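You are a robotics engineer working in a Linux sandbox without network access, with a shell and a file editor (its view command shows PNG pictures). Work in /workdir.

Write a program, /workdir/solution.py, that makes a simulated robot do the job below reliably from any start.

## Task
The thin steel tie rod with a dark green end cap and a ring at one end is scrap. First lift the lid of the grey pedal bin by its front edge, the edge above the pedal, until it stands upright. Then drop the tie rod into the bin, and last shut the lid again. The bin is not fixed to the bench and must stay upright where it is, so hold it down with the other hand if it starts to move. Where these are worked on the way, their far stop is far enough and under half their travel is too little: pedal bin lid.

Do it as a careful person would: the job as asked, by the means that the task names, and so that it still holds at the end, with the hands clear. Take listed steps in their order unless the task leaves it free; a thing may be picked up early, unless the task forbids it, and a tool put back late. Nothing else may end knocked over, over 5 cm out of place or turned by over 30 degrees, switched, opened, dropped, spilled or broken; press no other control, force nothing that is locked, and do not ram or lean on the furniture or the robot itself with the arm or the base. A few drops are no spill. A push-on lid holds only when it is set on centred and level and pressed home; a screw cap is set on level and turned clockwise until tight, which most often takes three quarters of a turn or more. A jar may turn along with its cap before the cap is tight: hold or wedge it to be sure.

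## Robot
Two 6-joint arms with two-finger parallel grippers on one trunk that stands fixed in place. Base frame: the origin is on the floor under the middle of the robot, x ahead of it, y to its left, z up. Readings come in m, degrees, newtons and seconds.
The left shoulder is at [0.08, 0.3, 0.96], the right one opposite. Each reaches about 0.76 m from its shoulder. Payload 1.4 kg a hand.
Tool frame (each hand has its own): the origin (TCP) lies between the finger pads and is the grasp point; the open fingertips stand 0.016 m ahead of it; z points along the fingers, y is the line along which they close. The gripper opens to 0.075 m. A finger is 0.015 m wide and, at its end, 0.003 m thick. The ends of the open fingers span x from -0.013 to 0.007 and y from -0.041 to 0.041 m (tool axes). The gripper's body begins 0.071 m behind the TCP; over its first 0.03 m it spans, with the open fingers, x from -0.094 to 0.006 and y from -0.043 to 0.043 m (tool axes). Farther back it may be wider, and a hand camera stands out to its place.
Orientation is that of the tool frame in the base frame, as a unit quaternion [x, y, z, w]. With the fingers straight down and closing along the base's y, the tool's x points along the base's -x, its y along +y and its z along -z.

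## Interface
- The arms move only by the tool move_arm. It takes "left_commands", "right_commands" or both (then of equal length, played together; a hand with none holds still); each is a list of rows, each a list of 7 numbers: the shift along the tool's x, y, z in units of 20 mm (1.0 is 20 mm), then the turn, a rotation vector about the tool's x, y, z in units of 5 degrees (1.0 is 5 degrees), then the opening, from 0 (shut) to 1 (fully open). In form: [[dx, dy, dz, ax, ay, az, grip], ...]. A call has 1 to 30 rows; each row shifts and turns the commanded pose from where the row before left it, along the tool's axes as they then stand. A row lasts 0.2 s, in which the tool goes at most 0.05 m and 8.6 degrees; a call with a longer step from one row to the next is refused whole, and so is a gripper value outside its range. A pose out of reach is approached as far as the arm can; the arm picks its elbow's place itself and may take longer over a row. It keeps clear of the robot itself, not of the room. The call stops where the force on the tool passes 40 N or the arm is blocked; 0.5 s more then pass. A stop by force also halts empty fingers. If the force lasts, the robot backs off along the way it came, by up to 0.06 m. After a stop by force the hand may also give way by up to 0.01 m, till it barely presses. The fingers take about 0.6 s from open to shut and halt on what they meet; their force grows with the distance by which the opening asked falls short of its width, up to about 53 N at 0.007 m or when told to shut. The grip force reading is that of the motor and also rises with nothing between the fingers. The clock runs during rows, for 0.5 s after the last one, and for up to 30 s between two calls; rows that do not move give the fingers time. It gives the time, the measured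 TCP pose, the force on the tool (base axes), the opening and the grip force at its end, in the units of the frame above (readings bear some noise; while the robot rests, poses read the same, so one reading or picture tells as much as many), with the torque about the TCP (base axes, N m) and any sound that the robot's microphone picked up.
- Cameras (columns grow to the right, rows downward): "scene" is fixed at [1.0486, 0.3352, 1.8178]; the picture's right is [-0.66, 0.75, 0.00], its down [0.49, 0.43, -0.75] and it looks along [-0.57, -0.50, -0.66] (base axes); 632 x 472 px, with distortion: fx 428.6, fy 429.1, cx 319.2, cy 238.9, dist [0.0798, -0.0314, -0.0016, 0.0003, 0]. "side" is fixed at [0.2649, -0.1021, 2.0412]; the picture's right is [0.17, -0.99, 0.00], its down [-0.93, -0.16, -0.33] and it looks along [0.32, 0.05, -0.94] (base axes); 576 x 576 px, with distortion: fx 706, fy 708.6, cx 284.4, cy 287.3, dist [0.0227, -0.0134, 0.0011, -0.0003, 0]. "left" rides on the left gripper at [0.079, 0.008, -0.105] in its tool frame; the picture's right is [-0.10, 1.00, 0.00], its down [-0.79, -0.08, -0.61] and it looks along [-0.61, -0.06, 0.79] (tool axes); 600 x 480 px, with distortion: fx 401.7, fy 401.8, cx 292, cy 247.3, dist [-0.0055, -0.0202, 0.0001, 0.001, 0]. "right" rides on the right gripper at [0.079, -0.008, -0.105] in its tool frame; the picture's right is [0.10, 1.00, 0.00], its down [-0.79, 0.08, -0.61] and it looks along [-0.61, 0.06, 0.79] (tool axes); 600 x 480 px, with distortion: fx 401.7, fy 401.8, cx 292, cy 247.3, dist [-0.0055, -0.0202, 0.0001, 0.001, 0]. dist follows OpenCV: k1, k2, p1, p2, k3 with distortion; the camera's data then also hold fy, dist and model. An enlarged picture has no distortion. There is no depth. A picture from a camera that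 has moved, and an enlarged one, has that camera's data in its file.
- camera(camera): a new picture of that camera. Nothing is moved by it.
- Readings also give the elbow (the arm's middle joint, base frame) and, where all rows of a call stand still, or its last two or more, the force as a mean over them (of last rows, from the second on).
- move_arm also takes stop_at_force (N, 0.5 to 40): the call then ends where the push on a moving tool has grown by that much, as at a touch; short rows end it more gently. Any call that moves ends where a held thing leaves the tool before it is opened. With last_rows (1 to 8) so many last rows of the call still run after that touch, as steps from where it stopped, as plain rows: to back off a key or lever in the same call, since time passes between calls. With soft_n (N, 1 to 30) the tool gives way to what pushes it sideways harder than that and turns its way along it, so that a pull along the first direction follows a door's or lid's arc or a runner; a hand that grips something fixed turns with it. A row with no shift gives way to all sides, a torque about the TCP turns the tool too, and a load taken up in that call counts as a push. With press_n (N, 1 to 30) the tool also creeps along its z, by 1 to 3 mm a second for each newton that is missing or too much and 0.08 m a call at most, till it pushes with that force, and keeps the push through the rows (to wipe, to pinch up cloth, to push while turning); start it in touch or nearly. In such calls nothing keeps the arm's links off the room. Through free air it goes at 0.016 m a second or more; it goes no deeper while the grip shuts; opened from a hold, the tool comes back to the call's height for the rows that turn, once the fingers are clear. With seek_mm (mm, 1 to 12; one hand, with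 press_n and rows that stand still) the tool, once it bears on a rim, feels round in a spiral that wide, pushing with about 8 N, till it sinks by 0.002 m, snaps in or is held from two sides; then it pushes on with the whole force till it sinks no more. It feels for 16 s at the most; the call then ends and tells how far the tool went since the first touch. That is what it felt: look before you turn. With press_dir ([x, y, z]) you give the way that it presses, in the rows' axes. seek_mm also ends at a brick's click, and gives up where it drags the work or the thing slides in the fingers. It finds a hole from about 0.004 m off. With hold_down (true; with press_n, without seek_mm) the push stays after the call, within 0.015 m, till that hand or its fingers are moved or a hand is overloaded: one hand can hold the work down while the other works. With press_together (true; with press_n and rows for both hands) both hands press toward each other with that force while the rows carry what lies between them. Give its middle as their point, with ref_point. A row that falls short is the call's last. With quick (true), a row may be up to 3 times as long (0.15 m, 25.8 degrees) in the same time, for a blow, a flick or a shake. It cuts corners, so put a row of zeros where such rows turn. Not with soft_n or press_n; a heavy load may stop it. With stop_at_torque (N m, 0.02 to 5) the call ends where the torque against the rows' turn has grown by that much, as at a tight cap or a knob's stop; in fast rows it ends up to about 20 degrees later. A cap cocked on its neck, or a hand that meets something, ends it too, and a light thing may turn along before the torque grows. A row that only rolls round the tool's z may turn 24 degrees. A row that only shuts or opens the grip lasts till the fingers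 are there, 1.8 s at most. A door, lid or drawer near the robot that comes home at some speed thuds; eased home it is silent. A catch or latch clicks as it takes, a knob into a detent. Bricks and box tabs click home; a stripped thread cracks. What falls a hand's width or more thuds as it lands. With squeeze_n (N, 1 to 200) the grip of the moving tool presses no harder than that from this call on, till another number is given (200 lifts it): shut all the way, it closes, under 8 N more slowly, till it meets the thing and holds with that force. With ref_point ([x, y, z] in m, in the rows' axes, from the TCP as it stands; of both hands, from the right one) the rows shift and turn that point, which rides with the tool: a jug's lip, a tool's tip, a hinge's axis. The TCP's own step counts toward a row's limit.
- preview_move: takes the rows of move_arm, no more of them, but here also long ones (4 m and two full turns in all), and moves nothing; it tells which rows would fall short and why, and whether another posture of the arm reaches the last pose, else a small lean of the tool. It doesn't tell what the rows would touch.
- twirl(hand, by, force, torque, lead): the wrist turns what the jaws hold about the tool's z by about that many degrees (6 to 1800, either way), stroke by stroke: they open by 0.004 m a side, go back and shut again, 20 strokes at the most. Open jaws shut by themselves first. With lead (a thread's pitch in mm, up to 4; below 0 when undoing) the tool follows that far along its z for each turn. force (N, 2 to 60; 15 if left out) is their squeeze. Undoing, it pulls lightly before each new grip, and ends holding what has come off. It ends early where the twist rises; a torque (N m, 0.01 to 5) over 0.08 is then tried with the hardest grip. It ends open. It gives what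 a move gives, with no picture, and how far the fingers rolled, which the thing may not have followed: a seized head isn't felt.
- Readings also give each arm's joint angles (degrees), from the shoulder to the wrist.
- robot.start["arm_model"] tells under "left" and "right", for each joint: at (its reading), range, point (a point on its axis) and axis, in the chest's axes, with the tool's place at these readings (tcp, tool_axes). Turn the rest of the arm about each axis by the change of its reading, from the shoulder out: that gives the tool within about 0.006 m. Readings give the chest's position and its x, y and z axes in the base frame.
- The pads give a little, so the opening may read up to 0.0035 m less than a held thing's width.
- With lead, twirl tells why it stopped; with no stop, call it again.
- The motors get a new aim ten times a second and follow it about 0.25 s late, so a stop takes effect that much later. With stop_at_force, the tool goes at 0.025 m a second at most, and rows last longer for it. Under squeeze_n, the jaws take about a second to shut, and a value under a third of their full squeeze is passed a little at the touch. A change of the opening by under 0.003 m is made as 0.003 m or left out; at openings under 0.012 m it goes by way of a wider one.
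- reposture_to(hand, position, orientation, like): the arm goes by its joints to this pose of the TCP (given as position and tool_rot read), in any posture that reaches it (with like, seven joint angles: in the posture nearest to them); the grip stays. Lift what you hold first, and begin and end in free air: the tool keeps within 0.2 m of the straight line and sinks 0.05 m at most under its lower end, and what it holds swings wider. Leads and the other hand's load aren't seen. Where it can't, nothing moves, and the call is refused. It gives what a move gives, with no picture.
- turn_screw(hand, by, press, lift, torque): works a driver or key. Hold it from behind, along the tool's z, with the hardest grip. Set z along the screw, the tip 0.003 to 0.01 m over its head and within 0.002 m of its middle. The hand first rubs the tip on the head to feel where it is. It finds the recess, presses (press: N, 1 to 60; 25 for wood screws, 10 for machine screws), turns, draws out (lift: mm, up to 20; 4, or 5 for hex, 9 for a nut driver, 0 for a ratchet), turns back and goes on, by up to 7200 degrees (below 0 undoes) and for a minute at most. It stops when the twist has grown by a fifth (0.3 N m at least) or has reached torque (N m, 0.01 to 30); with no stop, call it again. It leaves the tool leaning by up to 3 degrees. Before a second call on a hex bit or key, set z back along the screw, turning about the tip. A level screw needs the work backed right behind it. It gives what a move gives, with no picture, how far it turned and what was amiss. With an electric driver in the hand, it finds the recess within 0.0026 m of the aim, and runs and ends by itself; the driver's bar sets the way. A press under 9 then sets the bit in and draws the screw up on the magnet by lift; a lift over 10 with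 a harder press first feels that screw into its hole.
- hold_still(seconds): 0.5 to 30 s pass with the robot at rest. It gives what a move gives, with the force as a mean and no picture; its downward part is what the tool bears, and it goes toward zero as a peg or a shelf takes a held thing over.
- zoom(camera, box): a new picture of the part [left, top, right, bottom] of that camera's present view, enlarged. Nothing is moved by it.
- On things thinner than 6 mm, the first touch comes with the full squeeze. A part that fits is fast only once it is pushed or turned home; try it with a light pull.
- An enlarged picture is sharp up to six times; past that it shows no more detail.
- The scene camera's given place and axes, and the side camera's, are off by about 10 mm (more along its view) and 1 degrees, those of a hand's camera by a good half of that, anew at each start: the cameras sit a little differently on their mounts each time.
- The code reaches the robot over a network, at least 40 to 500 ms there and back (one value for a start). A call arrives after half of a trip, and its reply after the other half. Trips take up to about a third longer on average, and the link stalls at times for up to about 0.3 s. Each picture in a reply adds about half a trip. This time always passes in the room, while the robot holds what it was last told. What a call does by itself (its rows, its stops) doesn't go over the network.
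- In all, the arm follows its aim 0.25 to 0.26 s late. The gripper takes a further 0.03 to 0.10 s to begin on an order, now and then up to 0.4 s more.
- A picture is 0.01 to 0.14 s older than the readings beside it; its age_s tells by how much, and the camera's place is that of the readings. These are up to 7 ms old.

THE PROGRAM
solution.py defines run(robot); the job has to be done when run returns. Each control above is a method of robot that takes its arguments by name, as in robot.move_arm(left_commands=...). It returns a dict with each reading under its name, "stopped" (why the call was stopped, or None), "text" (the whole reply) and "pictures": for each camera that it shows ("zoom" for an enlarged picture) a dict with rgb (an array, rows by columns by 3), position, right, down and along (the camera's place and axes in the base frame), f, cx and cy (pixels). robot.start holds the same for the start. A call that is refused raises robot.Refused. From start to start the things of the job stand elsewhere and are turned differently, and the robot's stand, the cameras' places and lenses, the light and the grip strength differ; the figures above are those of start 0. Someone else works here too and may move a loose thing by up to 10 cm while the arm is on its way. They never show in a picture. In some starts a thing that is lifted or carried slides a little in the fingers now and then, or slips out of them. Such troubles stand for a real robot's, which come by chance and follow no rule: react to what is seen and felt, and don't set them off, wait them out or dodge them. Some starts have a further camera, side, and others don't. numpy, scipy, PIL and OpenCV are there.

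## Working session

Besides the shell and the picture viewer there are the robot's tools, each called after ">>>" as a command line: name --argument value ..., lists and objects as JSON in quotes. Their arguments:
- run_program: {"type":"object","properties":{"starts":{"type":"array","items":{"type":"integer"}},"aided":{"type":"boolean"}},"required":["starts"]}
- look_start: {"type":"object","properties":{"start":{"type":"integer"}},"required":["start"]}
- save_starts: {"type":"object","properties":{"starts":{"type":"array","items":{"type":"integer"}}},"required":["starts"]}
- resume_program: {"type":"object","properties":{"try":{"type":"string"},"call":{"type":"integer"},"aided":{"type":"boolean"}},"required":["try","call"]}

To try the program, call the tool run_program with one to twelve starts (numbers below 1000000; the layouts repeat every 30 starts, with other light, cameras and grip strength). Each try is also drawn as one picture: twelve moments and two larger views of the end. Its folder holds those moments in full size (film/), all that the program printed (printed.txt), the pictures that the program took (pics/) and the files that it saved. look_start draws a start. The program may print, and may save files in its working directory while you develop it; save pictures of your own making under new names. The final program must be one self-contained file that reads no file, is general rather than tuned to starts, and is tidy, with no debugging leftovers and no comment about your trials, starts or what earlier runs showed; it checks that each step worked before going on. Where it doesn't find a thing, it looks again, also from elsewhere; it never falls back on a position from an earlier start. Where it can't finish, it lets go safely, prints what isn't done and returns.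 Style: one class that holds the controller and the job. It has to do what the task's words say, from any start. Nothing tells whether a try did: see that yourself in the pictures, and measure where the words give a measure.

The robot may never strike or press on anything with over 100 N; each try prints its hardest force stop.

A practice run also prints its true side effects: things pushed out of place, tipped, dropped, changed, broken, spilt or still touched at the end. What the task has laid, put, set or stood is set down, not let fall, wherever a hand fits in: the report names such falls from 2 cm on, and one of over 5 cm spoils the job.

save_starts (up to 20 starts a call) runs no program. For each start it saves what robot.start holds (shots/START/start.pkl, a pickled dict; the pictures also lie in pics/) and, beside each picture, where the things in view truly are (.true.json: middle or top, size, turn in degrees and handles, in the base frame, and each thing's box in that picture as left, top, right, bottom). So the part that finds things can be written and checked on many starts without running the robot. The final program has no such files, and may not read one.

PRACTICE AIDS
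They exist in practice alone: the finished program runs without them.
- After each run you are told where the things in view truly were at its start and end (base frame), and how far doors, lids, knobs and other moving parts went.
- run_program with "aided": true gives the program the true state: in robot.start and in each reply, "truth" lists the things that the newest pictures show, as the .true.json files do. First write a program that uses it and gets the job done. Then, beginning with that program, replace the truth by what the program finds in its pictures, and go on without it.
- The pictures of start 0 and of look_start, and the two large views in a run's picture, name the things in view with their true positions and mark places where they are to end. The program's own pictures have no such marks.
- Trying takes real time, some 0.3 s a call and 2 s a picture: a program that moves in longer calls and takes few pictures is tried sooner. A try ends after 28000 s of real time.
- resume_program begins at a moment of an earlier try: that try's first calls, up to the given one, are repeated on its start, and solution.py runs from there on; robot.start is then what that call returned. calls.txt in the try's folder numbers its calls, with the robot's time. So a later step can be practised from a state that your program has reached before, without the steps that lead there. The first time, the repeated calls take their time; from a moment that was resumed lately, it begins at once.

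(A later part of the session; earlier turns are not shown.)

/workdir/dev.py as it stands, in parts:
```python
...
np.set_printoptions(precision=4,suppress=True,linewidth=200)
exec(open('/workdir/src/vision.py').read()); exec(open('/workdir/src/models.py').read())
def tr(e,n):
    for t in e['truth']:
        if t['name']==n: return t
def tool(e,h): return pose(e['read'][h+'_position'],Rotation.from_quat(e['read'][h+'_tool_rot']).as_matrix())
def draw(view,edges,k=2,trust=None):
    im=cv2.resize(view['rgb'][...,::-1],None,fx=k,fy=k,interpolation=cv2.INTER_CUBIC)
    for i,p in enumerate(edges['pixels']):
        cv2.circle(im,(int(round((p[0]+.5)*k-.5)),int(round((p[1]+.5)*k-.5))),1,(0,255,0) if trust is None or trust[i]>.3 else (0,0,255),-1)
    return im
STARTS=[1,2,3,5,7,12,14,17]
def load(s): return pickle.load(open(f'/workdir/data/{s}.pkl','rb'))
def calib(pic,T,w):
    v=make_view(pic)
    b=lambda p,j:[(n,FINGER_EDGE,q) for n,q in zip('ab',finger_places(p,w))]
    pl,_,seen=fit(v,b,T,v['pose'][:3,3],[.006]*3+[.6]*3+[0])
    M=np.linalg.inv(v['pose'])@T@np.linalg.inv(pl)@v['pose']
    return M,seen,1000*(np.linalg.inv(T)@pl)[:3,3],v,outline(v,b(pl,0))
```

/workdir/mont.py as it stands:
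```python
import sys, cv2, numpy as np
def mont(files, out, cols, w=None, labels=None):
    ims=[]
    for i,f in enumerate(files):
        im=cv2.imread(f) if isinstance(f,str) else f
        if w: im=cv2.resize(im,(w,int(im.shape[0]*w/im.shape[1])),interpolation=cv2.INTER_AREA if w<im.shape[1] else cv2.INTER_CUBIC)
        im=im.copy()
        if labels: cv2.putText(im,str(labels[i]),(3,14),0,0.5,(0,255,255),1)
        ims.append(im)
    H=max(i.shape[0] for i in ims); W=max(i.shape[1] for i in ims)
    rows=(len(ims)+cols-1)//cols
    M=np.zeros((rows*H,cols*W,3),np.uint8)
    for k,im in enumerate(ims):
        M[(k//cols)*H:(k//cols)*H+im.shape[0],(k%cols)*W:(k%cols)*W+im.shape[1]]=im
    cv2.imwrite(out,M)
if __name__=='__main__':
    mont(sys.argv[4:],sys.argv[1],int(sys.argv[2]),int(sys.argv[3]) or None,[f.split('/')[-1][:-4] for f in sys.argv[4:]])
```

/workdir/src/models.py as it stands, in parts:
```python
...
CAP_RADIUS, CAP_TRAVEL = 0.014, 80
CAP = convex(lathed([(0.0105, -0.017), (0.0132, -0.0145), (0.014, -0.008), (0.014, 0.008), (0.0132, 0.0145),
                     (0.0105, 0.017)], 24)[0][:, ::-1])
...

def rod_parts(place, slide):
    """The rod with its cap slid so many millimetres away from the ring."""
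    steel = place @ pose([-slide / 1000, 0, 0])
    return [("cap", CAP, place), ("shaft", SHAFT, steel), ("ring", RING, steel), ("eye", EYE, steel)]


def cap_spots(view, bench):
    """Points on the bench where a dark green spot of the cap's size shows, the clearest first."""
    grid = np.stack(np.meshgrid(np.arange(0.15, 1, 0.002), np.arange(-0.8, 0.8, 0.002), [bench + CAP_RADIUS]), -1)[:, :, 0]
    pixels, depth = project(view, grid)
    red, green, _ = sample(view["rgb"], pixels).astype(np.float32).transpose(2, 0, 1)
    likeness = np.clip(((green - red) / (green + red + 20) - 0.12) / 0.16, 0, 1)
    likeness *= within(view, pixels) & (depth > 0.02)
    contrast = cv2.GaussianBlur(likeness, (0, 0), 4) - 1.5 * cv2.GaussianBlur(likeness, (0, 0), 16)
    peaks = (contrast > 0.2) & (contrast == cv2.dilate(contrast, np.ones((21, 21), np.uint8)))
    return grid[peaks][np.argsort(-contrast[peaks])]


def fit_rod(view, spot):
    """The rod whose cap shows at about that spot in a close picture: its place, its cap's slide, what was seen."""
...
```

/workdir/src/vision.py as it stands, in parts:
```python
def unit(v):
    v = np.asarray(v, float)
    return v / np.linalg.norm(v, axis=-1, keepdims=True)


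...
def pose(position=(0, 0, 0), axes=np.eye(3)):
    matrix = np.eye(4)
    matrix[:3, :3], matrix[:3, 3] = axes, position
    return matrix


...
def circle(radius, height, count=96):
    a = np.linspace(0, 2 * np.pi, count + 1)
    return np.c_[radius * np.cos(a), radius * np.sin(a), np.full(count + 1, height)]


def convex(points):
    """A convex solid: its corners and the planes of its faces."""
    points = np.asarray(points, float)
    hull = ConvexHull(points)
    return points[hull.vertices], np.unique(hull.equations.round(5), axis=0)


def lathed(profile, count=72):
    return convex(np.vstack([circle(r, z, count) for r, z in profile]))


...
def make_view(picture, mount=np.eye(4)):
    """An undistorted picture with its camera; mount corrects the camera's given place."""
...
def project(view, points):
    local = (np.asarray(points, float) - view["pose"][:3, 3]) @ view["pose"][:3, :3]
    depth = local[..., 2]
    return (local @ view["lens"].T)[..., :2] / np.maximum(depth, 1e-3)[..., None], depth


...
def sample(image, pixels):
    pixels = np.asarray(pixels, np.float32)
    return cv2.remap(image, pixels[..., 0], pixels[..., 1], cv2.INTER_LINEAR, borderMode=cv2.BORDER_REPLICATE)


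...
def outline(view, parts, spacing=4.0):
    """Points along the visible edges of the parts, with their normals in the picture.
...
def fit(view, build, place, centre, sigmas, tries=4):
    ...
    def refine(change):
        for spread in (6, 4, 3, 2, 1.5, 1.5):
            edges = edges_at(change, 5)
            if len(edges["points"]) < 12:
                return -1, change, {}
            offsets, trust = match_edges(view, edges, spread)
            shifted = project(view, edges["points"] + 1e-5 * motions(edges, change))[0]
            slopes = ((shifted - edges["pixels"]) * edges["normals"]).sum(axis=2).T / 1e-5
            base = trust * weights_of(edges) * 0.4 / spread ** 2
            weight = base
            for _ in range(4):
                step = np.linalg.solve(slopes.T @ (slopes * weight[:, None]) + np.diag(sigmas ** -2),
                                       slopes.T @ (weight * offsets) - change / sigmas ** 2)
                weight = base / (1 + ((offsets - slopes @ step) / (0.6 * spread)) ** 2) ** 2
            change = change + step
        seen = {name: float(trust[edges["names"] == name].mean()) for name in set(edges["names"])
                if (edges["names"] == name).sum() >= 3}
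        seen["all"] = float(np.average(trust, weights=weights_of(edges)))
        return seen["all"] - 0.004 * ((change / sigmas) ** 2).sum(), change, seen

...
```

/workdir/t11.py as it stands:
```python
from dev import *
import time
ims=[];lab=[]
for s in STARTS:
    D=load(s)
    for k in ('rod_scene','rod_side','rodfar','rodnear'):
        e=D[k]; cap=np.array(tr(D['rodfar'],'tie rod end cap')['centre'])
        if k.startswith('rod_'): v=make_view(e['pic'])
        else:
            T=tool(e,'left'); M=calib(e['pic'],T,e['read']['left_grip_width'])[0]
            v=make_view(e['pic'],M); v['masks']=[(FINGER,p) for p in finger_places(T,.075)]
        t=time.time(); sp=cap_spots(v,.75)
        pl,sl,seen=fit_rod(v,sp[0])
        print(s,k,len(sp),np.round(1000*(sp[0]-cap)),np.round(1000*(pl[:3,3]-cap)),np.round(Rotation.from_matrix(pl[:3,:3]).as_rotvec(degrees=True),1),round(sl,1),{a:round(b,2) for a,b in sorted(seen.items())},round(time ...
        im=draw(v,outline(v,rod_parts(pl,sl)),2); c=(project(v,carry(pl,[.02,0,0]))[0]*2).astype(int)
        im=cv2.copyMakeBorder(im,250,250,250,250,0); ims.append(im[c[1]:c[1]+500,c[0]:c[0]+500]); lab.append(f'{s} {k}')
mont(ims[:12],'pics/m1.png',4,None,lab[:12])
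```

View /workdir/pics/m1.png

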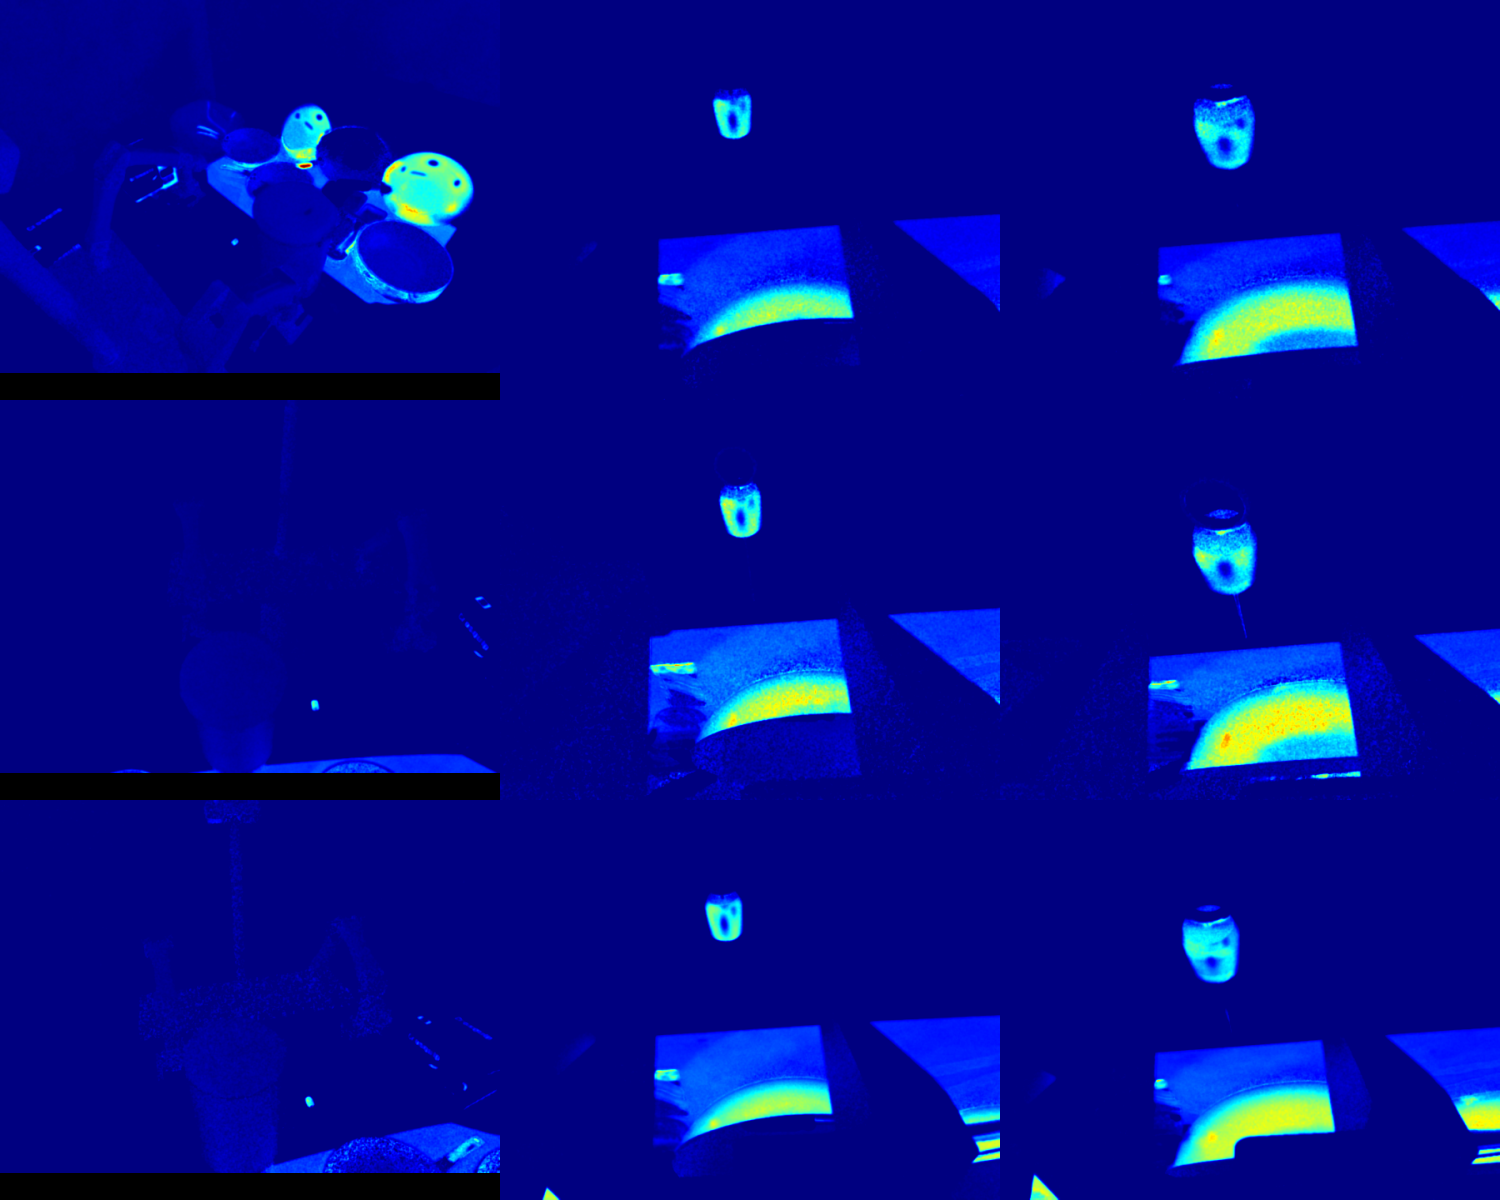

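```bash
cd /workdir && python3 - <<'E'
m=open('src/models.py').read()
m=m.replace('''    red, green, _ = sample(view["rgb"], pixels).astype(np.float32).transpose(2, 0, 1)
    likeness = np.clip(((green - red) / (green + red + 20) - 0.12) / 0.16, 0, 1)
''','''    red, green, blue = sample(view["rgb"], pixels).astype(np.float32).transpose(2, 0, 1)
    likeness = np.clip((np.minimum(green, blue) - red) / (green + red + 20) / 0.12 - 0.1, 0, 1)
    likeness *= np.clip((135 - green) / 35, 0, 1)
''').replace("contrast > 0.2","contrast > 0.15")
open('src/models.py','w').write(m)
v=open('src/vision.py').read()
v=v.replace('''for name in set(edges["names"])
''','''for name in set(edges["names"].tolist())
''')
open('src/vision.py','w').write(v)
E
python3 t11.py
cat > t13.py <<'E'
from dev import *
import glob
for s in range(20):
    S=pickle.load(open(f'shots/{s}/start.pkl','rb'))
    T=json.load(open(glob.glob(f'shots/{s}/pics/*side.true.json')[0]))
    T=T if isinstance(T,list) else T.get('things',T)
    cap=np.array([t for t in T if t['name']=='tie rod end cap'][0]['centre'])
    out=[]
    for c in('scene','side'):
        sp=cap_spots(make_view(S['pictures'][c]),.75)
        d=np.linalg.norm(sp-cap,axis=1)
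        out.append((len(sp),int(d.argmin()),int(d.min()*1000)) if len(sp) else None)
    print(s,out)
E
python3 t13.py
```

```text
1 rod_scene 2 [ 19. -21.   0.] [ 17. -20.  -2.] [-0.4 -0.3 -0.5] -1.1 {'all': 0.6, 'cap': 0.71, 'eye': 0.75, 'ring': 0.45, 'shaft': 0.49} 0.6
1 rod_side 2 [-1. -1.  0.] [-1. -1. -4.] [0.  0.4 0.8] -1.5 {'all': 0.6, 'cap': 0.77, 'eye': 0.85, 'ring': 0.13, 'shaft': 0.61} 0.6
1 rodfar 4 [ 11. -11.   0.] [ 11. -11.  -6.] [ 0.5  0.2 -1.2] 1.9 {'all': 0.66, 'cap': 0.82, 'eye': 0.8, 'ring': 0.45, 'shaft': 0.57} 0.6
1 rodnear 2 [11. -9.  0.] [ 8. -9.  1.] [ 0.5 -1.  -0.6] 1.9 {'all': 0.56, 'cap': 0.58, 'eye': 0.66, 'ring': 0.47, 'shaft': 0.52} 0.6
2 rod_scene 2 [  1. -35.   0.] [ -1. -34.  -5.] [-1.   0.4 -0.6] -1.7 {'all': 0.57, 'cap': 0.72, 'eye': 0.71, 'ring': 0.35, 'shaft': 0.51} 0.5
2 rod_side 1 [-7.  3.  0.] [-8.  2. -7.] [0.1 0.6 1.5] -1.5 {'all': 0.58, 'cap': 0.72, 'eye': 0.77, 'ring': 0.17, 'shaft': 0.64} 0.6
2 rodfar 3 [ 17. -17.   0.] [ 15. -17.  -1.] [0.5 0.1 0.2] 2.8 {'all': 0.67, 'cap': 0.79, 'eye': 0.83, 'ring': 0.43, 'shaft': 0.66} 0.6
2 rodnear 2 [ 13. -15.   0.] [ 11. -14.   1.] [ 1.4 -0.1 -0.1] 5.3 {'all': 0.59, 'cap': 0.45, 'eye': 0.73, 'ring': 0.52, 'shaft': 0.7} 0.6
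3 rod_scene 1 [7. 5. 0.] [ 9.  6. -5.] [ 0.   0.1 -2.1] 0.1 {'all': 0.57, 'cap': 0.71, 'eye': 0.41, 'ring': 0.4, 'shaft': 0.65} 0.6
3 rod_side 2 [9. 5. 0.] [ 7.  5. -3.] [ 0.2 -0.2 -0. ] -1.3 {'all': 0.6, 'cap': 0.72, 'eye': 0.89, 'ring': 0.17, 'shaft': 0.62} 0.6
3 rodfar 6 [3. 1. 0.] [ 5.  0. -5.] [-0.   1.   1.2] 0.5 {'all': 0.65, 'cap': 0.82, 'eye': 0.67, 'ring': 0.44, 'shaft': 0.66} 0.6
3 rodnear 5 [ 7. -1.  0.] [ 6. -1.  0.] [0.6 1.3 1.6] -0.8 {'all': 0.62, 'cap': 0.62, 'eye': 0.68, 'ring': 0.55, 'shaft': 0.62} 0.6
5 rod_scene 1 [-31.  -7.   0.] [-32.  -5.  -4.] [-0.8  0.2 -1.7] -1.8 {'all': 0.52, 'cap': 0.79, 'eye': 0.77, 'ring': 0.47, 'shaft': 0.19} 0.6
5 rod_side 1 [ -1. -11.   0.] [ -1. -10.  -5.] [ 0.2 -0.6  0.6] -0.8 {'all': 0.61, 'cap': 0.76, 'eye': 0.85, 'ring': 0.21, 'shaft': 0.62} 0.6
5 rodfar 5 [  9. -11.   0.] [ 10. -10.  -6.] [0.3 0.3 4.6] 1.6 {'all': 0.68, 'cap': 0.82, 'eye': 0.85, 'ring': 0.44, 'shaft': 0.65} 0.6
5 rodnear 4 [13. -9.  0.] [15. -9. -4.] [ 0.8 -0.5  3.4] 3.6 {'all': 0.61, 'cap': 0.47, 'eye': 0.57, 'ring': 0.73, 'shaft': 0.67} 0.6
7 rod_scene 3 [-45.  -3.   0.] [-43.  -4.  -8.] [ 0.  -0.4  1.7] 1.8 {'all': 0.68, 'cap': 0.71, 'eye': 0.74, 'ring': 0.26, 'shaft': 0.89} 0.6
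7 rod_side 2 [11.  3.  0.] [10.  3. -3.] [0.  0.1 0.6] -1.2 {'all': 0.6, 'cap': 0.77, 'eye': 0.85, 'ring': 0.15, 'shaft': 0.6} 0.6
7 rodfar 4 [ 21. -15.   0.] [ 17. -15.  -1.] [ 0.4 -0.2  0.1] 2.9 {'all': 0.71, 'cap': 0.79, 'eye': 0.87, 'ring': 0.49, 'shaft': 0.7} 0.6
7 rodnear 1 [ 21. -15.   0.] [ 16. -14.   3.] [ 0.9 -0.9  0.4] 6.0 {'all': 0.64, 'cap': 0.48, 'eye': 0.66, 'ring': 0.67, 'shaft': 0.77} 0.6
12 rod_scene 2 [-5.  9.  0.] [-1.  8. -4.] [-0.2  0.4  0.2] 0.5 {'all': 0.57, 'cap': 0.68, 'eye': 0.68, 'ring': 0.36, 'shaft': 0.54} 0.5
12 rod_side 1 [11.  1.  0.] [10.  1. -2.] [-0.1 -0.1 -0.9] -4.7 {'all': 0.57, 'cap': 0.78, 'eye': 0.48, 'ring': 0.54, 'shaft': 0.46} 0.6
12 rodfar 1 [ 77. -37.   0.] [ 78. -36.   8.] [ 0.2 -0.4 -3.3] 15.1 {'all': 0.48, 'cap': 0.26, 'eye': 0.41, 'ring': 0.72, 'shaft': 0.52} 0.6
12 rodnear 4 [-19.  -1.   0.] [-15.  -1.  -9.] [-0.   0.3 -2.9] 1.9 {'all': 0.55, 'cap': 0.67, 'eye': 0.66, 'ring': 0.21, 'shaft': 0.64} 0.6
14 rod_scene 2 [-19.  15.   0.] [-19.  15.  -3.] [ 0.3  0.2 -0.4] 1.7 {'all': 0.68, 'cap': 0.83, 'eye': 0.55, 'ring': 0.48, 'shaft': 0.75} 0.6
14 rod_side 1 [-1. -7.  0.] [-2. -6. -5.] [-0.2  0.4  0.3] -1.4 {'all': 0.55, 'cap': 0.76, 'eye': 0.87, 'ring': 0.11, 'shaft': 0.49} 0.6
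14 rodfar 4 [ 13. -11.   0.] [ 12. -12.  -3.] [ 0.2  0.3 -1. ] 1.9 {'all': 0.67, 'cap': 0.84, 'eye': 0.78, 'ring': 0.47, 'shaft': 0.61} 0.6
14 rodnear 2 [ 13. -11.   0.] [ 11. -10.   2.] [ 0.9  0.4 -1. ] 3.3 {'all': 0.62, 'cap': 0.54, 'eye': 0.69, 'ring': 0.58, 'shaft': 0.71} 0.6
17 rod_scene 4 [-17.  21.   0.] [-14.  21.  -3.] [0.1 0.6 0.9] -0.4 {'all': 0.54, 'cap': 0.6, 'eye': 0.62, 'ring': 0.29, 'shaft': 0.61} 0.5
17 rod_side 2 [-3.  3.  0.] [-4.  2. -2.] [ 0.  -0.1  1. ] -1.2 {'all': 0.6, 'cap': 0.79, 'eye': 0.83, 'ring': 0.17, 'shaft': 0.59} 0.6
17 rodfar 4 [ 5. -1.  0.] [ 6. -2. -6.] [ 0.2  0.2 -4.5] 1.0 {'all': 0.65, 'cap': 0.83, 'eye': 0.76, 'ring': 0.37, 'shaft': 0.64} 0.5
17 rodnear 1 [ 5. -1.  0.] [ 7. -0. -3.] [-0.7  0.7 -3.7] 0.5 {'all': 0.57, 'cap': 0.65, 'eye': 0.52, 'ring': 0.39, 'shaft': 0.72} 0.6
0 [(14, 0, 7), (9, 0, 5)]
1 [(9, 0, 26), (15, 0, 1)]
2 [(13, 0, 35), (10, 0, 7)]
3 [(6, 0, 8), (9, 0, 10)]
4 [(10, 0, 9), (12, 0, 13)]
5 [(23, 0, 31), (5, 0, 11)]
6 [(16, 0, 8), (7, 0, 13)]
7 [(13, 0, 43), (5, 0, 11)]
8 [(9, 0, 20), (9, 0, 17)]
9 [(8, 0, 32), (5, 0, 7)]
10 [(12, 0, 19), (8, 0, 13)]
11 [(8, 0, 5), (13, 0, 4)]
12 [(13, 0, 9), (9, 0, 11)]
13 [(15, 0, 27), (12, 0, 5)]
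14 [(5, 0, 24), (10, 0, 5)]
15 [(13, 0, 28), (9, 0, 10)]
16 [(9, 0, 24), (13, 0, 14)]
17 [(8, 0, 27), (7, 0, 3)]
18 [(17, 0, 20), (9, 0, 9)]
19 [(13, 0, 21), (10, 0, 15)]
```

View /workdir/pics/m1.png

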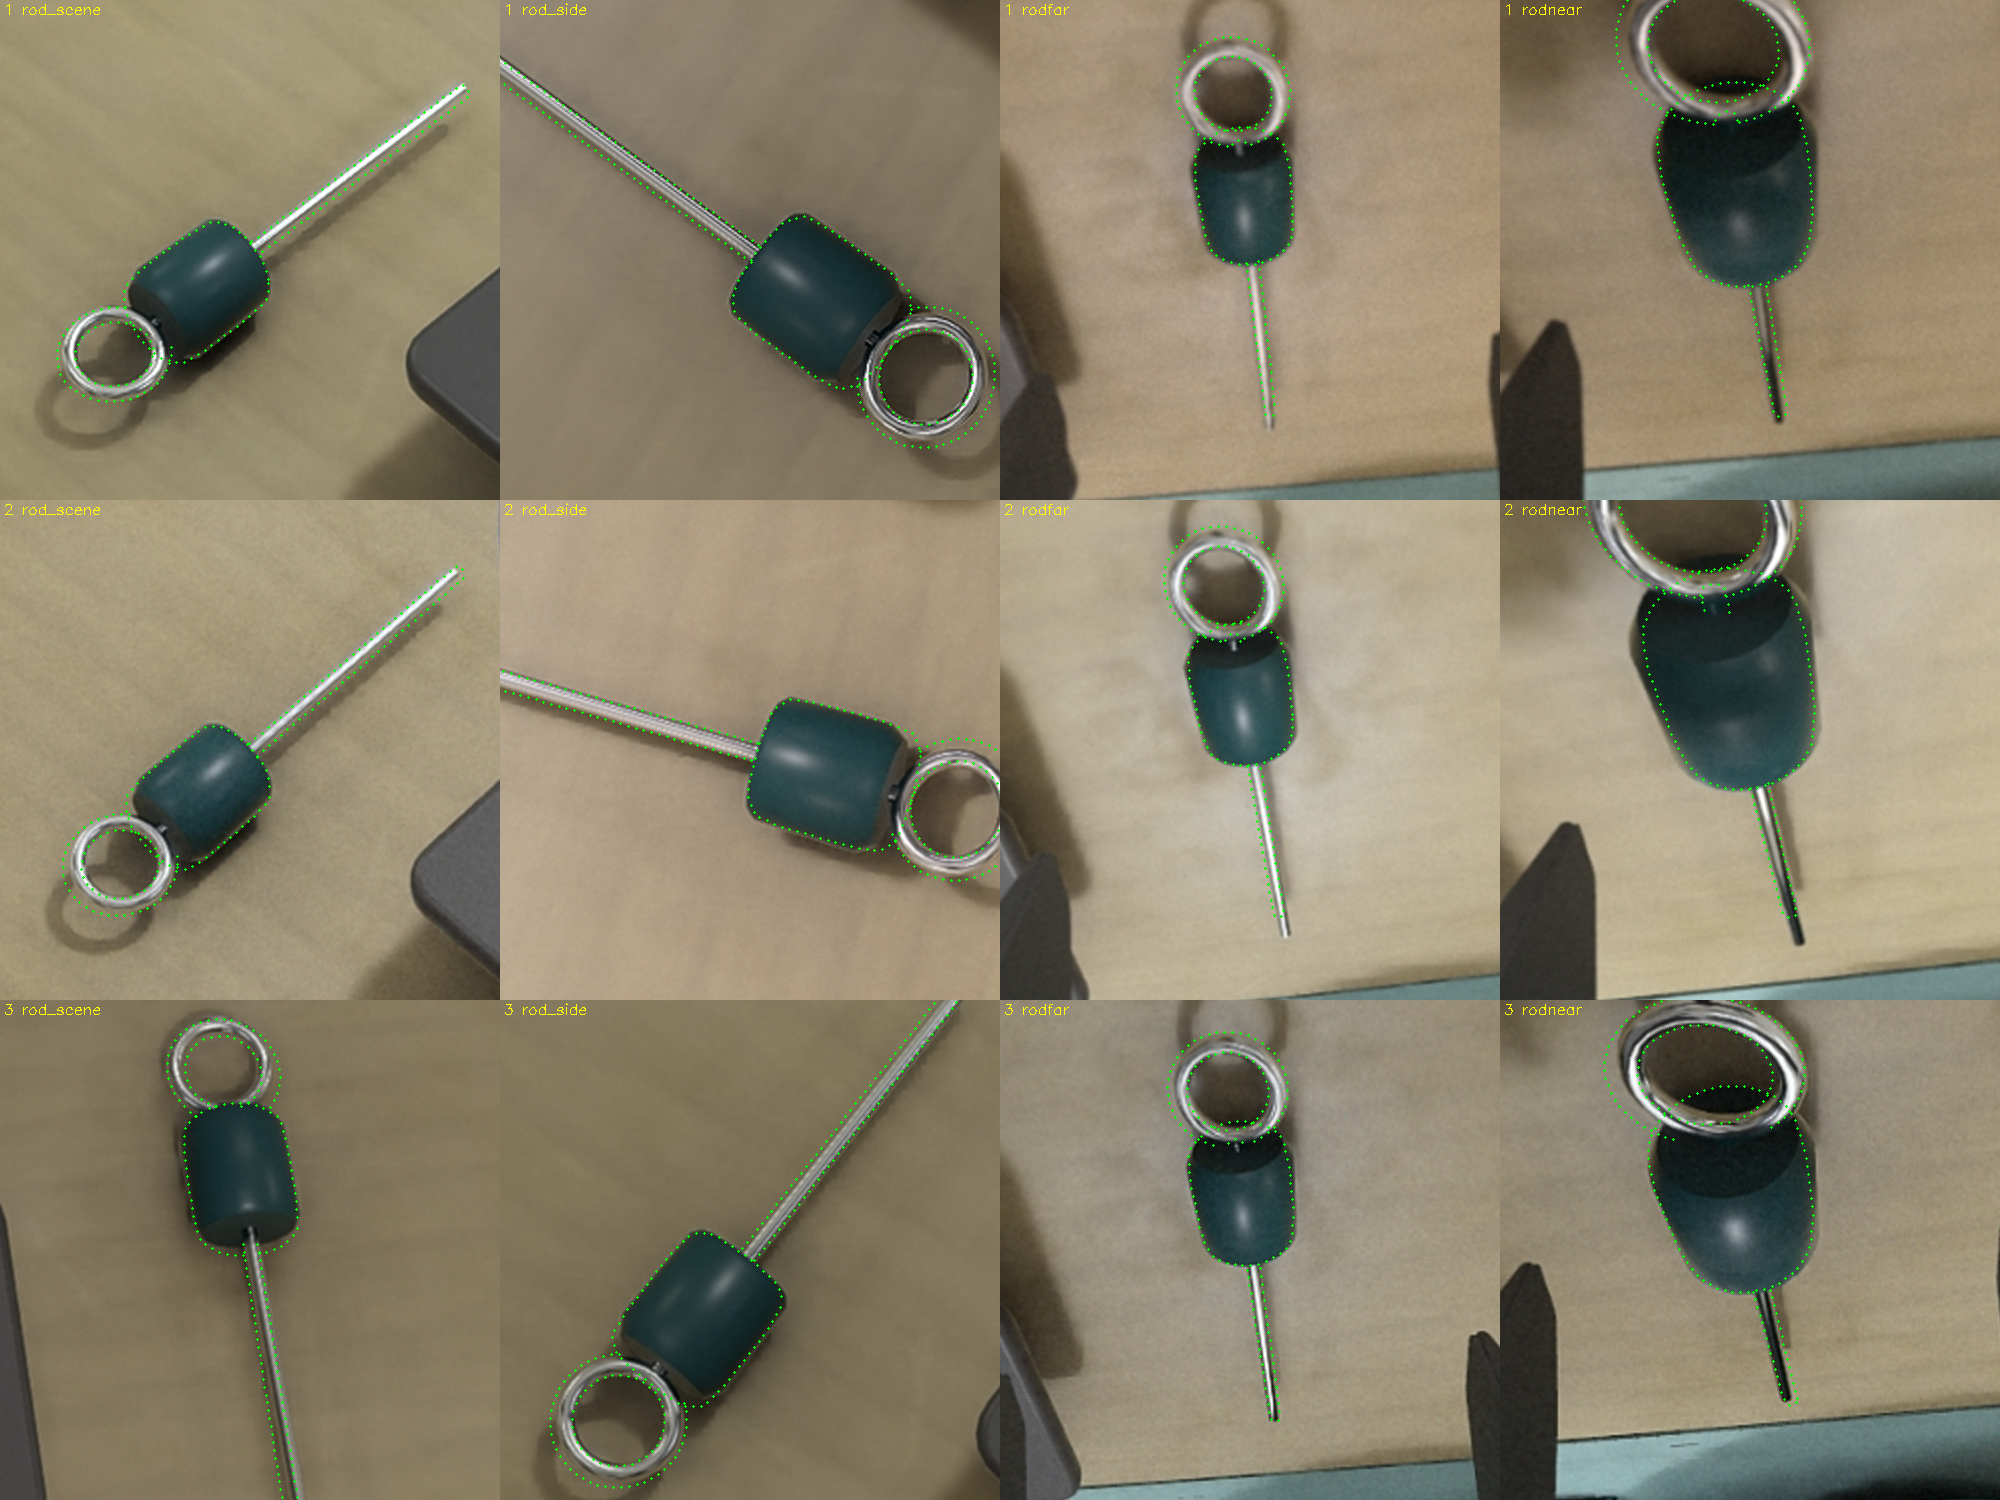

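```bash
cd /workdir && cat > t14.py <<'E'
from dev import *
ims=[]
for s in (2,5,12,17):
    D=load(s); e=D['rod_side']; v=make_view(e['pic'])
    sp=cap_spots(v,.75); pl,sl,seen=fit_rod(v,sp[0])
    eye=v['pose'][:3,3]; c=pl[:3,3]; c=eye+(c-eye)*(0.764-eye[2])/(c[2]-eye[2])
    x=pl[:3,0]; n=unit(eye-c); y=unit(np.cross(n,x))
    u,w=np.meshgrid(np.arange(-.055,.11,.0001),np.arange(-.02,.02,.0001))
    P=c+u[...,None]*x+w[...,None]*y
    im=sample(v['rgb'],project(v,P)[0])[...,::-1].copy()
    for k in range(50,im.shape[1],100): cv2.line(im,(k,0),(k,400),(0,255,255),1); cv2.putText(im,str((k-550)//10),(k+2,12),0,.45,(0,0,255),1)
    for k in (60,100,200,300,340): cv2.line(im,(0,k),(1700,k),(255,255,0),1)
    print(s,np.degrees(np.arcsin(n@x)))
    ims.append(im)
mont(ims,'pics/m1.png',1)
D=load(12); rgb=D['rodfar']['pic']['rgb']; print(rgb[170:220:8,260:300:8].reshape(-1,3).tolist())
E
python3 t14.py
```

```text
2 -8.193985215497381
5 -1.605967295867231
12 -8.418431706722707
17 -16.53232530338145
[[20, 26, 25], [17, 24, 24], [13, 21, 22], [15, 22, 21], [15, 22, 23], [16, 33, 34], [20, 30, 28], [19, 27, 27], [20, 29, 29], [35, 51, 52], [20, 45, 46], [24, 48, 52], [34, 56, 59], [37, 60, 62], [59, 76, 77], [20, 42, 46], [32, 55, 60], [60, 79, 83], [39, 63, 67], [39, 62, 65], [26, 47, 48], [30, 56, 61], [93, 107, 112], [52, 74, 76], [35, 63, 65], [43, 54, 53], [29, 53, 57], [53, 75, 78], [50, 72, 75], [31, 58, 61], [85, 84, 73], [30, 55, 57], [38, 63, 66], [35, 61, 64], [32, 60, 62]]
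```

View /workdir/pics/m1.png

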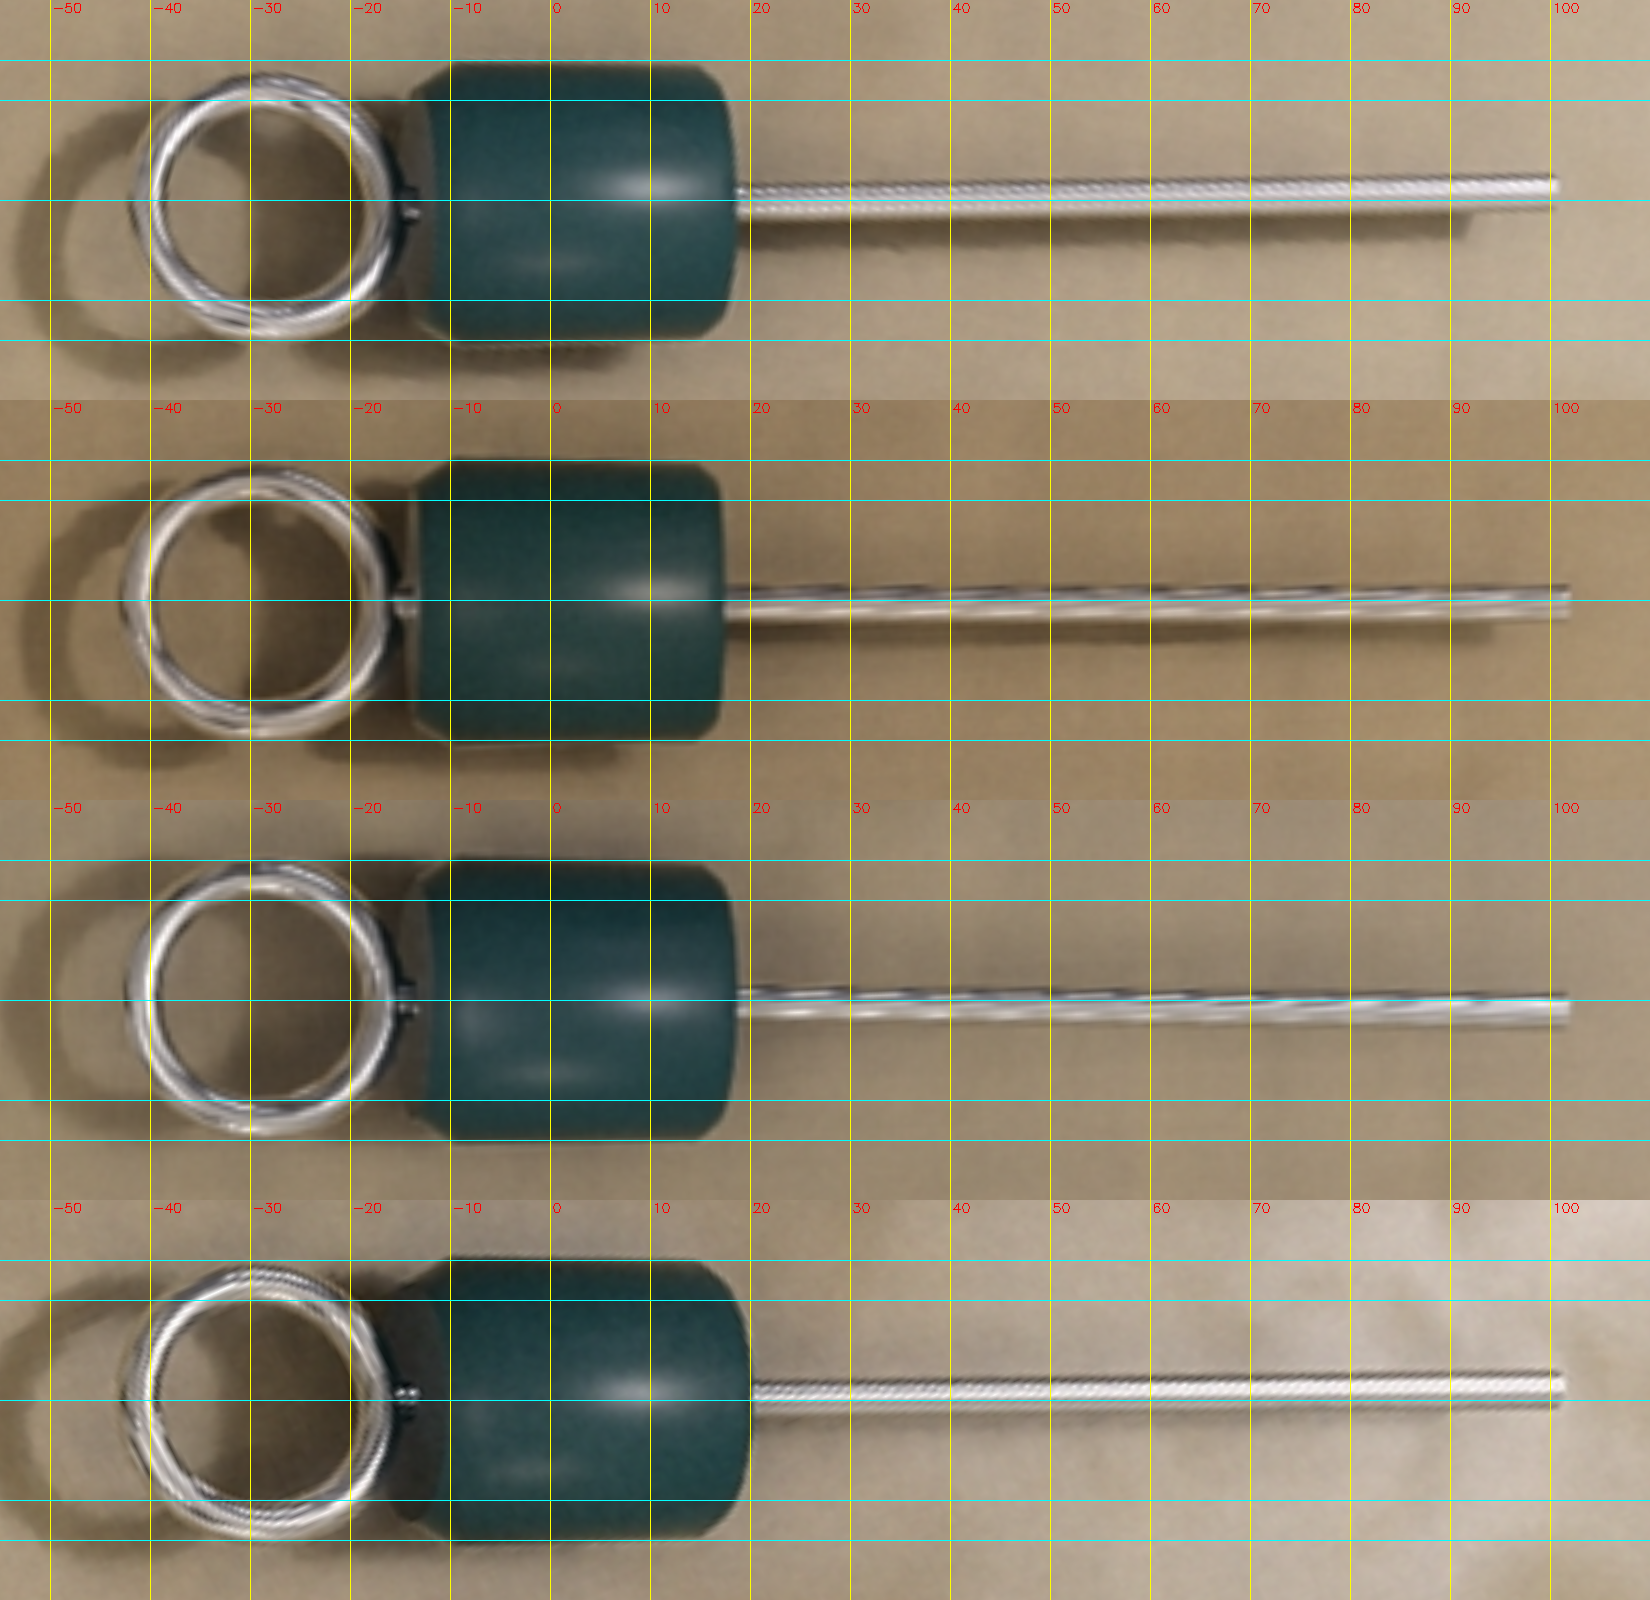

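```bash
cd /workdir && python3 - <<'E'
m=open('src/models.py').read()
a=m.index('CAP = convex('); b=m.index('def rod_parts')
m=m[:a]+'''CAP = convex(lathed([(0.0115, -0.0155), (0.0142, -0.0112), (0.0138, 0.0128), (0.0128, 0.0145), (0.0113, 0.0155)],
                    24)[0][:, ::-1])
SHAFT = convex(lathed([(0.0017, -0.018), (0.0017, 0.1)], 12)[0][:, ::-1])
RING, EYE = (circle(radius, 0, 32) - [0.031, 0, 0] for radius in (0.0136, 0.0103))


'''+m[b:]
open('src/models.py','w').write(m)
E
cat > t15.py <<'E'
from dev import *
for s in range(20):
    S=pickle.load(open(f'shots/{s}/start.pkl','rb'))
    for h in('left','right'):
        T=tool({'read':S},h); M,seen,d,v,e=calib(S['pictures'][h],T,S[h+'_grip_width'])
        out=f"{s} {h[0]} {seen['all']:.2f} {np.round(d,1)} {np.round(Rotation.from_matrix(M[:3,:3]).as_rotvec(degrees=True),1)}"
        if s in STARTS:
            D=load(s)
            for k in (('rodfar','rodnear') if h=='left' else ('calib_right','far')):
                M,seen,d,v,e=calib(D[k]['pic'],tool(D[k],h),D[k]['read'][h+'_grip_width'])
                out+=f" | {seen['all']:.2f} {np.round(d,1)}"
        print(out)
E
python3 t15.py
```

```text
0 l 0.91 [-1.5 -6.6 -1.3] [-0.  -0.  -0.3]
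0 r 0.89 [-7.7 -0.8  9.8] [0.  0.2 0.3]
1 l 0.92 [ 0.3 -0.4 -6.5] [-0.2  0.1  0.2] | 0.84 [-0.3 -0.3 -6.2] | 0.86 [-0.2 -0.  -6.3]
1 r 0.85 [1.4 4.1 0.9] [0.2 0.1 0.3] | 0.89 [0.9 4.  2. ] | 0.81 [1.1 3.3 1.4]
2 l 0.88 [  8.6   1.3 -11.7] [ 0.2 -0.1 -0.4] | 0.84 [  8.5   1.5 -11.7] | 0.86 [  7.8   1.4 -12. ]
2 r 0.87 [-1.2  2.3 -4.9] [ 0.3 -0.1 -0.2] | 0.90 [-2.   1.8 -5.2] | 0.82 [-0.8  2.1 -4.8]
3 l 0.90 [ 5.7 -1.7 -9.8] [ 0.3 -0.1 -0.3] | 0.87 [ 6.3 -1.5 -8.9] | 0.87 [ 7.4 -1.  -8.6]
3 r 0.90 [-3.6  2.4  0.9] [ 0.2  0.  -0.1] | 0.88 [-3.4  2.   2. ] | 0.82 [-2.9  2.1  2.2]
4 l 0.94 [2.5 0.4 2.9] [ 0.1  0.  -0. ]
4 r 0.85 [ 1.5  1.3 -0.3] [0.2 0.1 0.2]
5 l 0.93 [-0.7  0.9  3.7] [-0.1 -0.1 -0.1] | 0.86 [-0.4  0.7  3.8] | 0.88 [-0.7  1.   4.3]
5 r 0.88 [-2.9  6.2 -4.4] [ 0.3 -0.1  0.1] | 0.87 [-3.7  6.6 -5.1] | 0.81 [-3.7  5.2 -4.7]
6 l 0.93 [3.7 3.9 8.4] [-0.2 -0.2 -0.3]
6 r 0.89 [5.6 2.1 0.5] [-0.  -0.1 -0.2]
7 l 0.93 [-4.1  2.6 -1.2] [ 0.4 -0.1 -0.1] | 0.89 [-4.1  2.2 -1.3] | 0.91 [-4.5  2.4 -1.2]
7 r 0.89 [-2.3  1.2 -1.8] [ 0.1 -0.1 -0.2] | 0.90 [-1.6  1.  -0.7] | 0.84 [-1.1  1.7 -0. ]
8 l 0.93 [ 8.7  2.3 -5.9] [ 0.  -0.1  0. ]
8 r 0.88 [5.5 0.2 2. ] [-0.1  0.   0.3]
9 l 0.92 [1.8 3.1 0.6] [ 0.3 -0.2 -0.1]
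9 r 0.90 [-2.4 -3.1  8.3] [-0.1  0.  -0.2]
10 l 0.93 [-5.2 -3.5  5. ] [0.3 0.1 0. ]
10 r 0.86 [3.4 1.1 7.2] [ 0. -0.  0.]
11 l 0.90 [ -5.9  -5.8 -11. ] [ 0.4 -0.  -0.3]
11 r 0.85 [-0.4  3.8  1.3] [0.2 0.2 0.4]
12 l 0.93 [-2.1  5.6 -7.8] [ 0.1 -0.1 -0.1] | 0.89 [ 0.6  7.2 -5. ] | 0.89 [ -4.3   5.4 -10. ]
12 r 0.91 [-4.7 -4.3 -0.6] [0.  0.2 0. ] | 0.90 [-5.3 -4.7 -0.4] | 0.84 [-5.2 -6.  -0.1]
13 l 0.91 [-6.7 -0.4  1.8] [ 0.5 -0.   0.1]
13 r 0.75 [ 1.1  7.6 -3.3] [ 0.4 -0.1  0.2]
14 l 0.92 [-5.5 -5.1  6. ] [ 0.1 -0.  -0.3] | 0.88 [-5.8 -5.   6.1] | 0.90 [-6.2 -4.8  6.4]
14 r 0.88 [ 3.1 -3.5 -1.1] [-0.1  0.1 -0.1] | 0.89 [ 2.1 -3.  -1.3] | 0.81 [ 1.8 -4.9 -0.5]
15 l 0.93 [-5.4  4.2  7. ] [-0.  -0.   0.3]
15 r 0.86 [7.9 1.7 0.4] [0.  0.  0.4]
16 l 0.91 [ 4.7 -2.8 -0.4] [ 0.3  0.  -0.2]
16 r 0.88 [-2.8 -4.   3.3] [0.1 0.3 0.4]
17 l 0.92 [ 1.9  0.3 -0.6] [ 0.4 -0.1 -0.3] | 0.84 [ 1.3  0.1 -0.5] | 0.86 [ 0.8 -0.2 -0.3]
17 r 0.87 [ 2.1 -0.5  2.7] [0.1 0.3 0.5] | 0.89 [ 2.  -1.4  3.6] | 0.81 [ 1.7 -2.1  3.2]
18 l 0.90 [-1.5 -4.2 -6.6] [0.4 0.1 0.2]
18 r 0.85 [-4.3  4.6  4.8] [0.3 0.2 0.4]
19 l 0.93 [3.9 0.4 9.3] [0.1 0.1 0.4]
19 r 0.87 [ 2.8 -4.2 -5.1] [0.3 0.1 0.1]
```

```bash
cd /workdir && cat > t16.py <<'E'
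from dev import *
D=load(12); ims=[]
for k in ('rodfar','rodnear'):
    e=D[k]; T=tool(e,'left'); M=calib(e['pic'],T,e['read']['left_grip_width'])[0]
    v=make_view(e['pic'],M); print(T,v['pose'],tr(e,'tie rod end cap'),{a:b for a,b in e['pic'].items() if a!='rgb'})
    cap=np.array(tr(e,'tie rod end cap')['centre'])
    print(cap_spots(v,.75))
    ims.append(draw(v,outline(v,rod_parts(pose(cap),0)),1))
mont(ims,'pics/m1.png',2)
E
python3 t16.py; cat runs/005_start12/printed.txt
```

```text
[[-0.9544  0.0037  0.2986  0.5338]
 [-0.0156  0.9979 -0.0623  0.0334]
 [-0.2982 -0.0641 -0.9523  0.8798]
 [ 0.      0.      0.      1.    ]] [[ 0.0983  0.5717  0.8146  0.4275]
 [ 0.9945 -0.0259 -0.1019  0.0406]
 [-0.0372  0.8201 -0.5711  0.9494]
 [ 0.      0.      0.      1.    ]] {'name': 'tie rod end cap', 'centre': [0.545, 0.043, 0.764], 'moves': 'slides', 'axis': [1.0, 0.0, -0.02], 'now': 0.0002, 'shut_open': [0.0, 0.08]} {'position': array([0.4259, 0.0474, 0.9542]), 'right': array([ 0.0975,  0.9949, -0.0289]), 'down': array([ 0.5764, -0.0327,  0.8166]), 'along': array([ 0.8114, -0.0962, -0.5766]), 'f': 401.7, 'cx': 292.0, 'cy': 247.3, 'fy': 401.8, 'dist': array([-0.0055, -0.0202,  0.0001,  0.001 ,  0.    ]), 'model': 'radial', 'age_s': 0.045}
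[[0.622 0.006 0.764]]
[[-0.9208 -0.0043  0.39    0.5402]
 [ 0.0004  0.9999  0.0122  0.0472]
 [-0.39    0.0114 -0.9207  0.8012]
 [ 0.      0.      0.      1.    ]] [[ 0.0878  0.4854  0.8698  0.4274]
 [ 0.995  -0.0842 -0.0534  0.0485]
 [ 0.0474  0.8702 -0.4904  0.86  ]
 [ 0.      0.      0.      1.    ]] {'name': 'tie rod end cap', 'centre': [0.545, 0.043, 0.764], 'moves': 'slides', 'axis': [1.0, 0.0, -0.02], 'now': 0.0002, 'shut_open': [0.0, 0.08]} {'position': array([0.4271, 0.0537, 0.8703]), 'right': array([0.0862, 0.9951, 0.0474]), 'down': array([ 0.4811, -0.0832,  0.8728]), 'along': array([ 0.8724, -0.0524, -0.4859]), 'f': 401.7, 'cx': 292.0, 'cy': 247.3, 'fy': 401.8, 'dist': array([-0.0055, -0.0202,  0.0001,  0.001 ,  0.    ]), 'model': 'radial', 'age_s': 0.048}
[[ 0.526  0.042  0.764]
 [ 0.81  -0.212  0.764]
 [ 0.816  0.292  0.764]
 [ 0.712 -0.132  0.764]]
0.0054 0.0051 IK err 6.831669169285991 [28.8755 71.1339 13.7333 83.7043 95.4179 28.3982]
```

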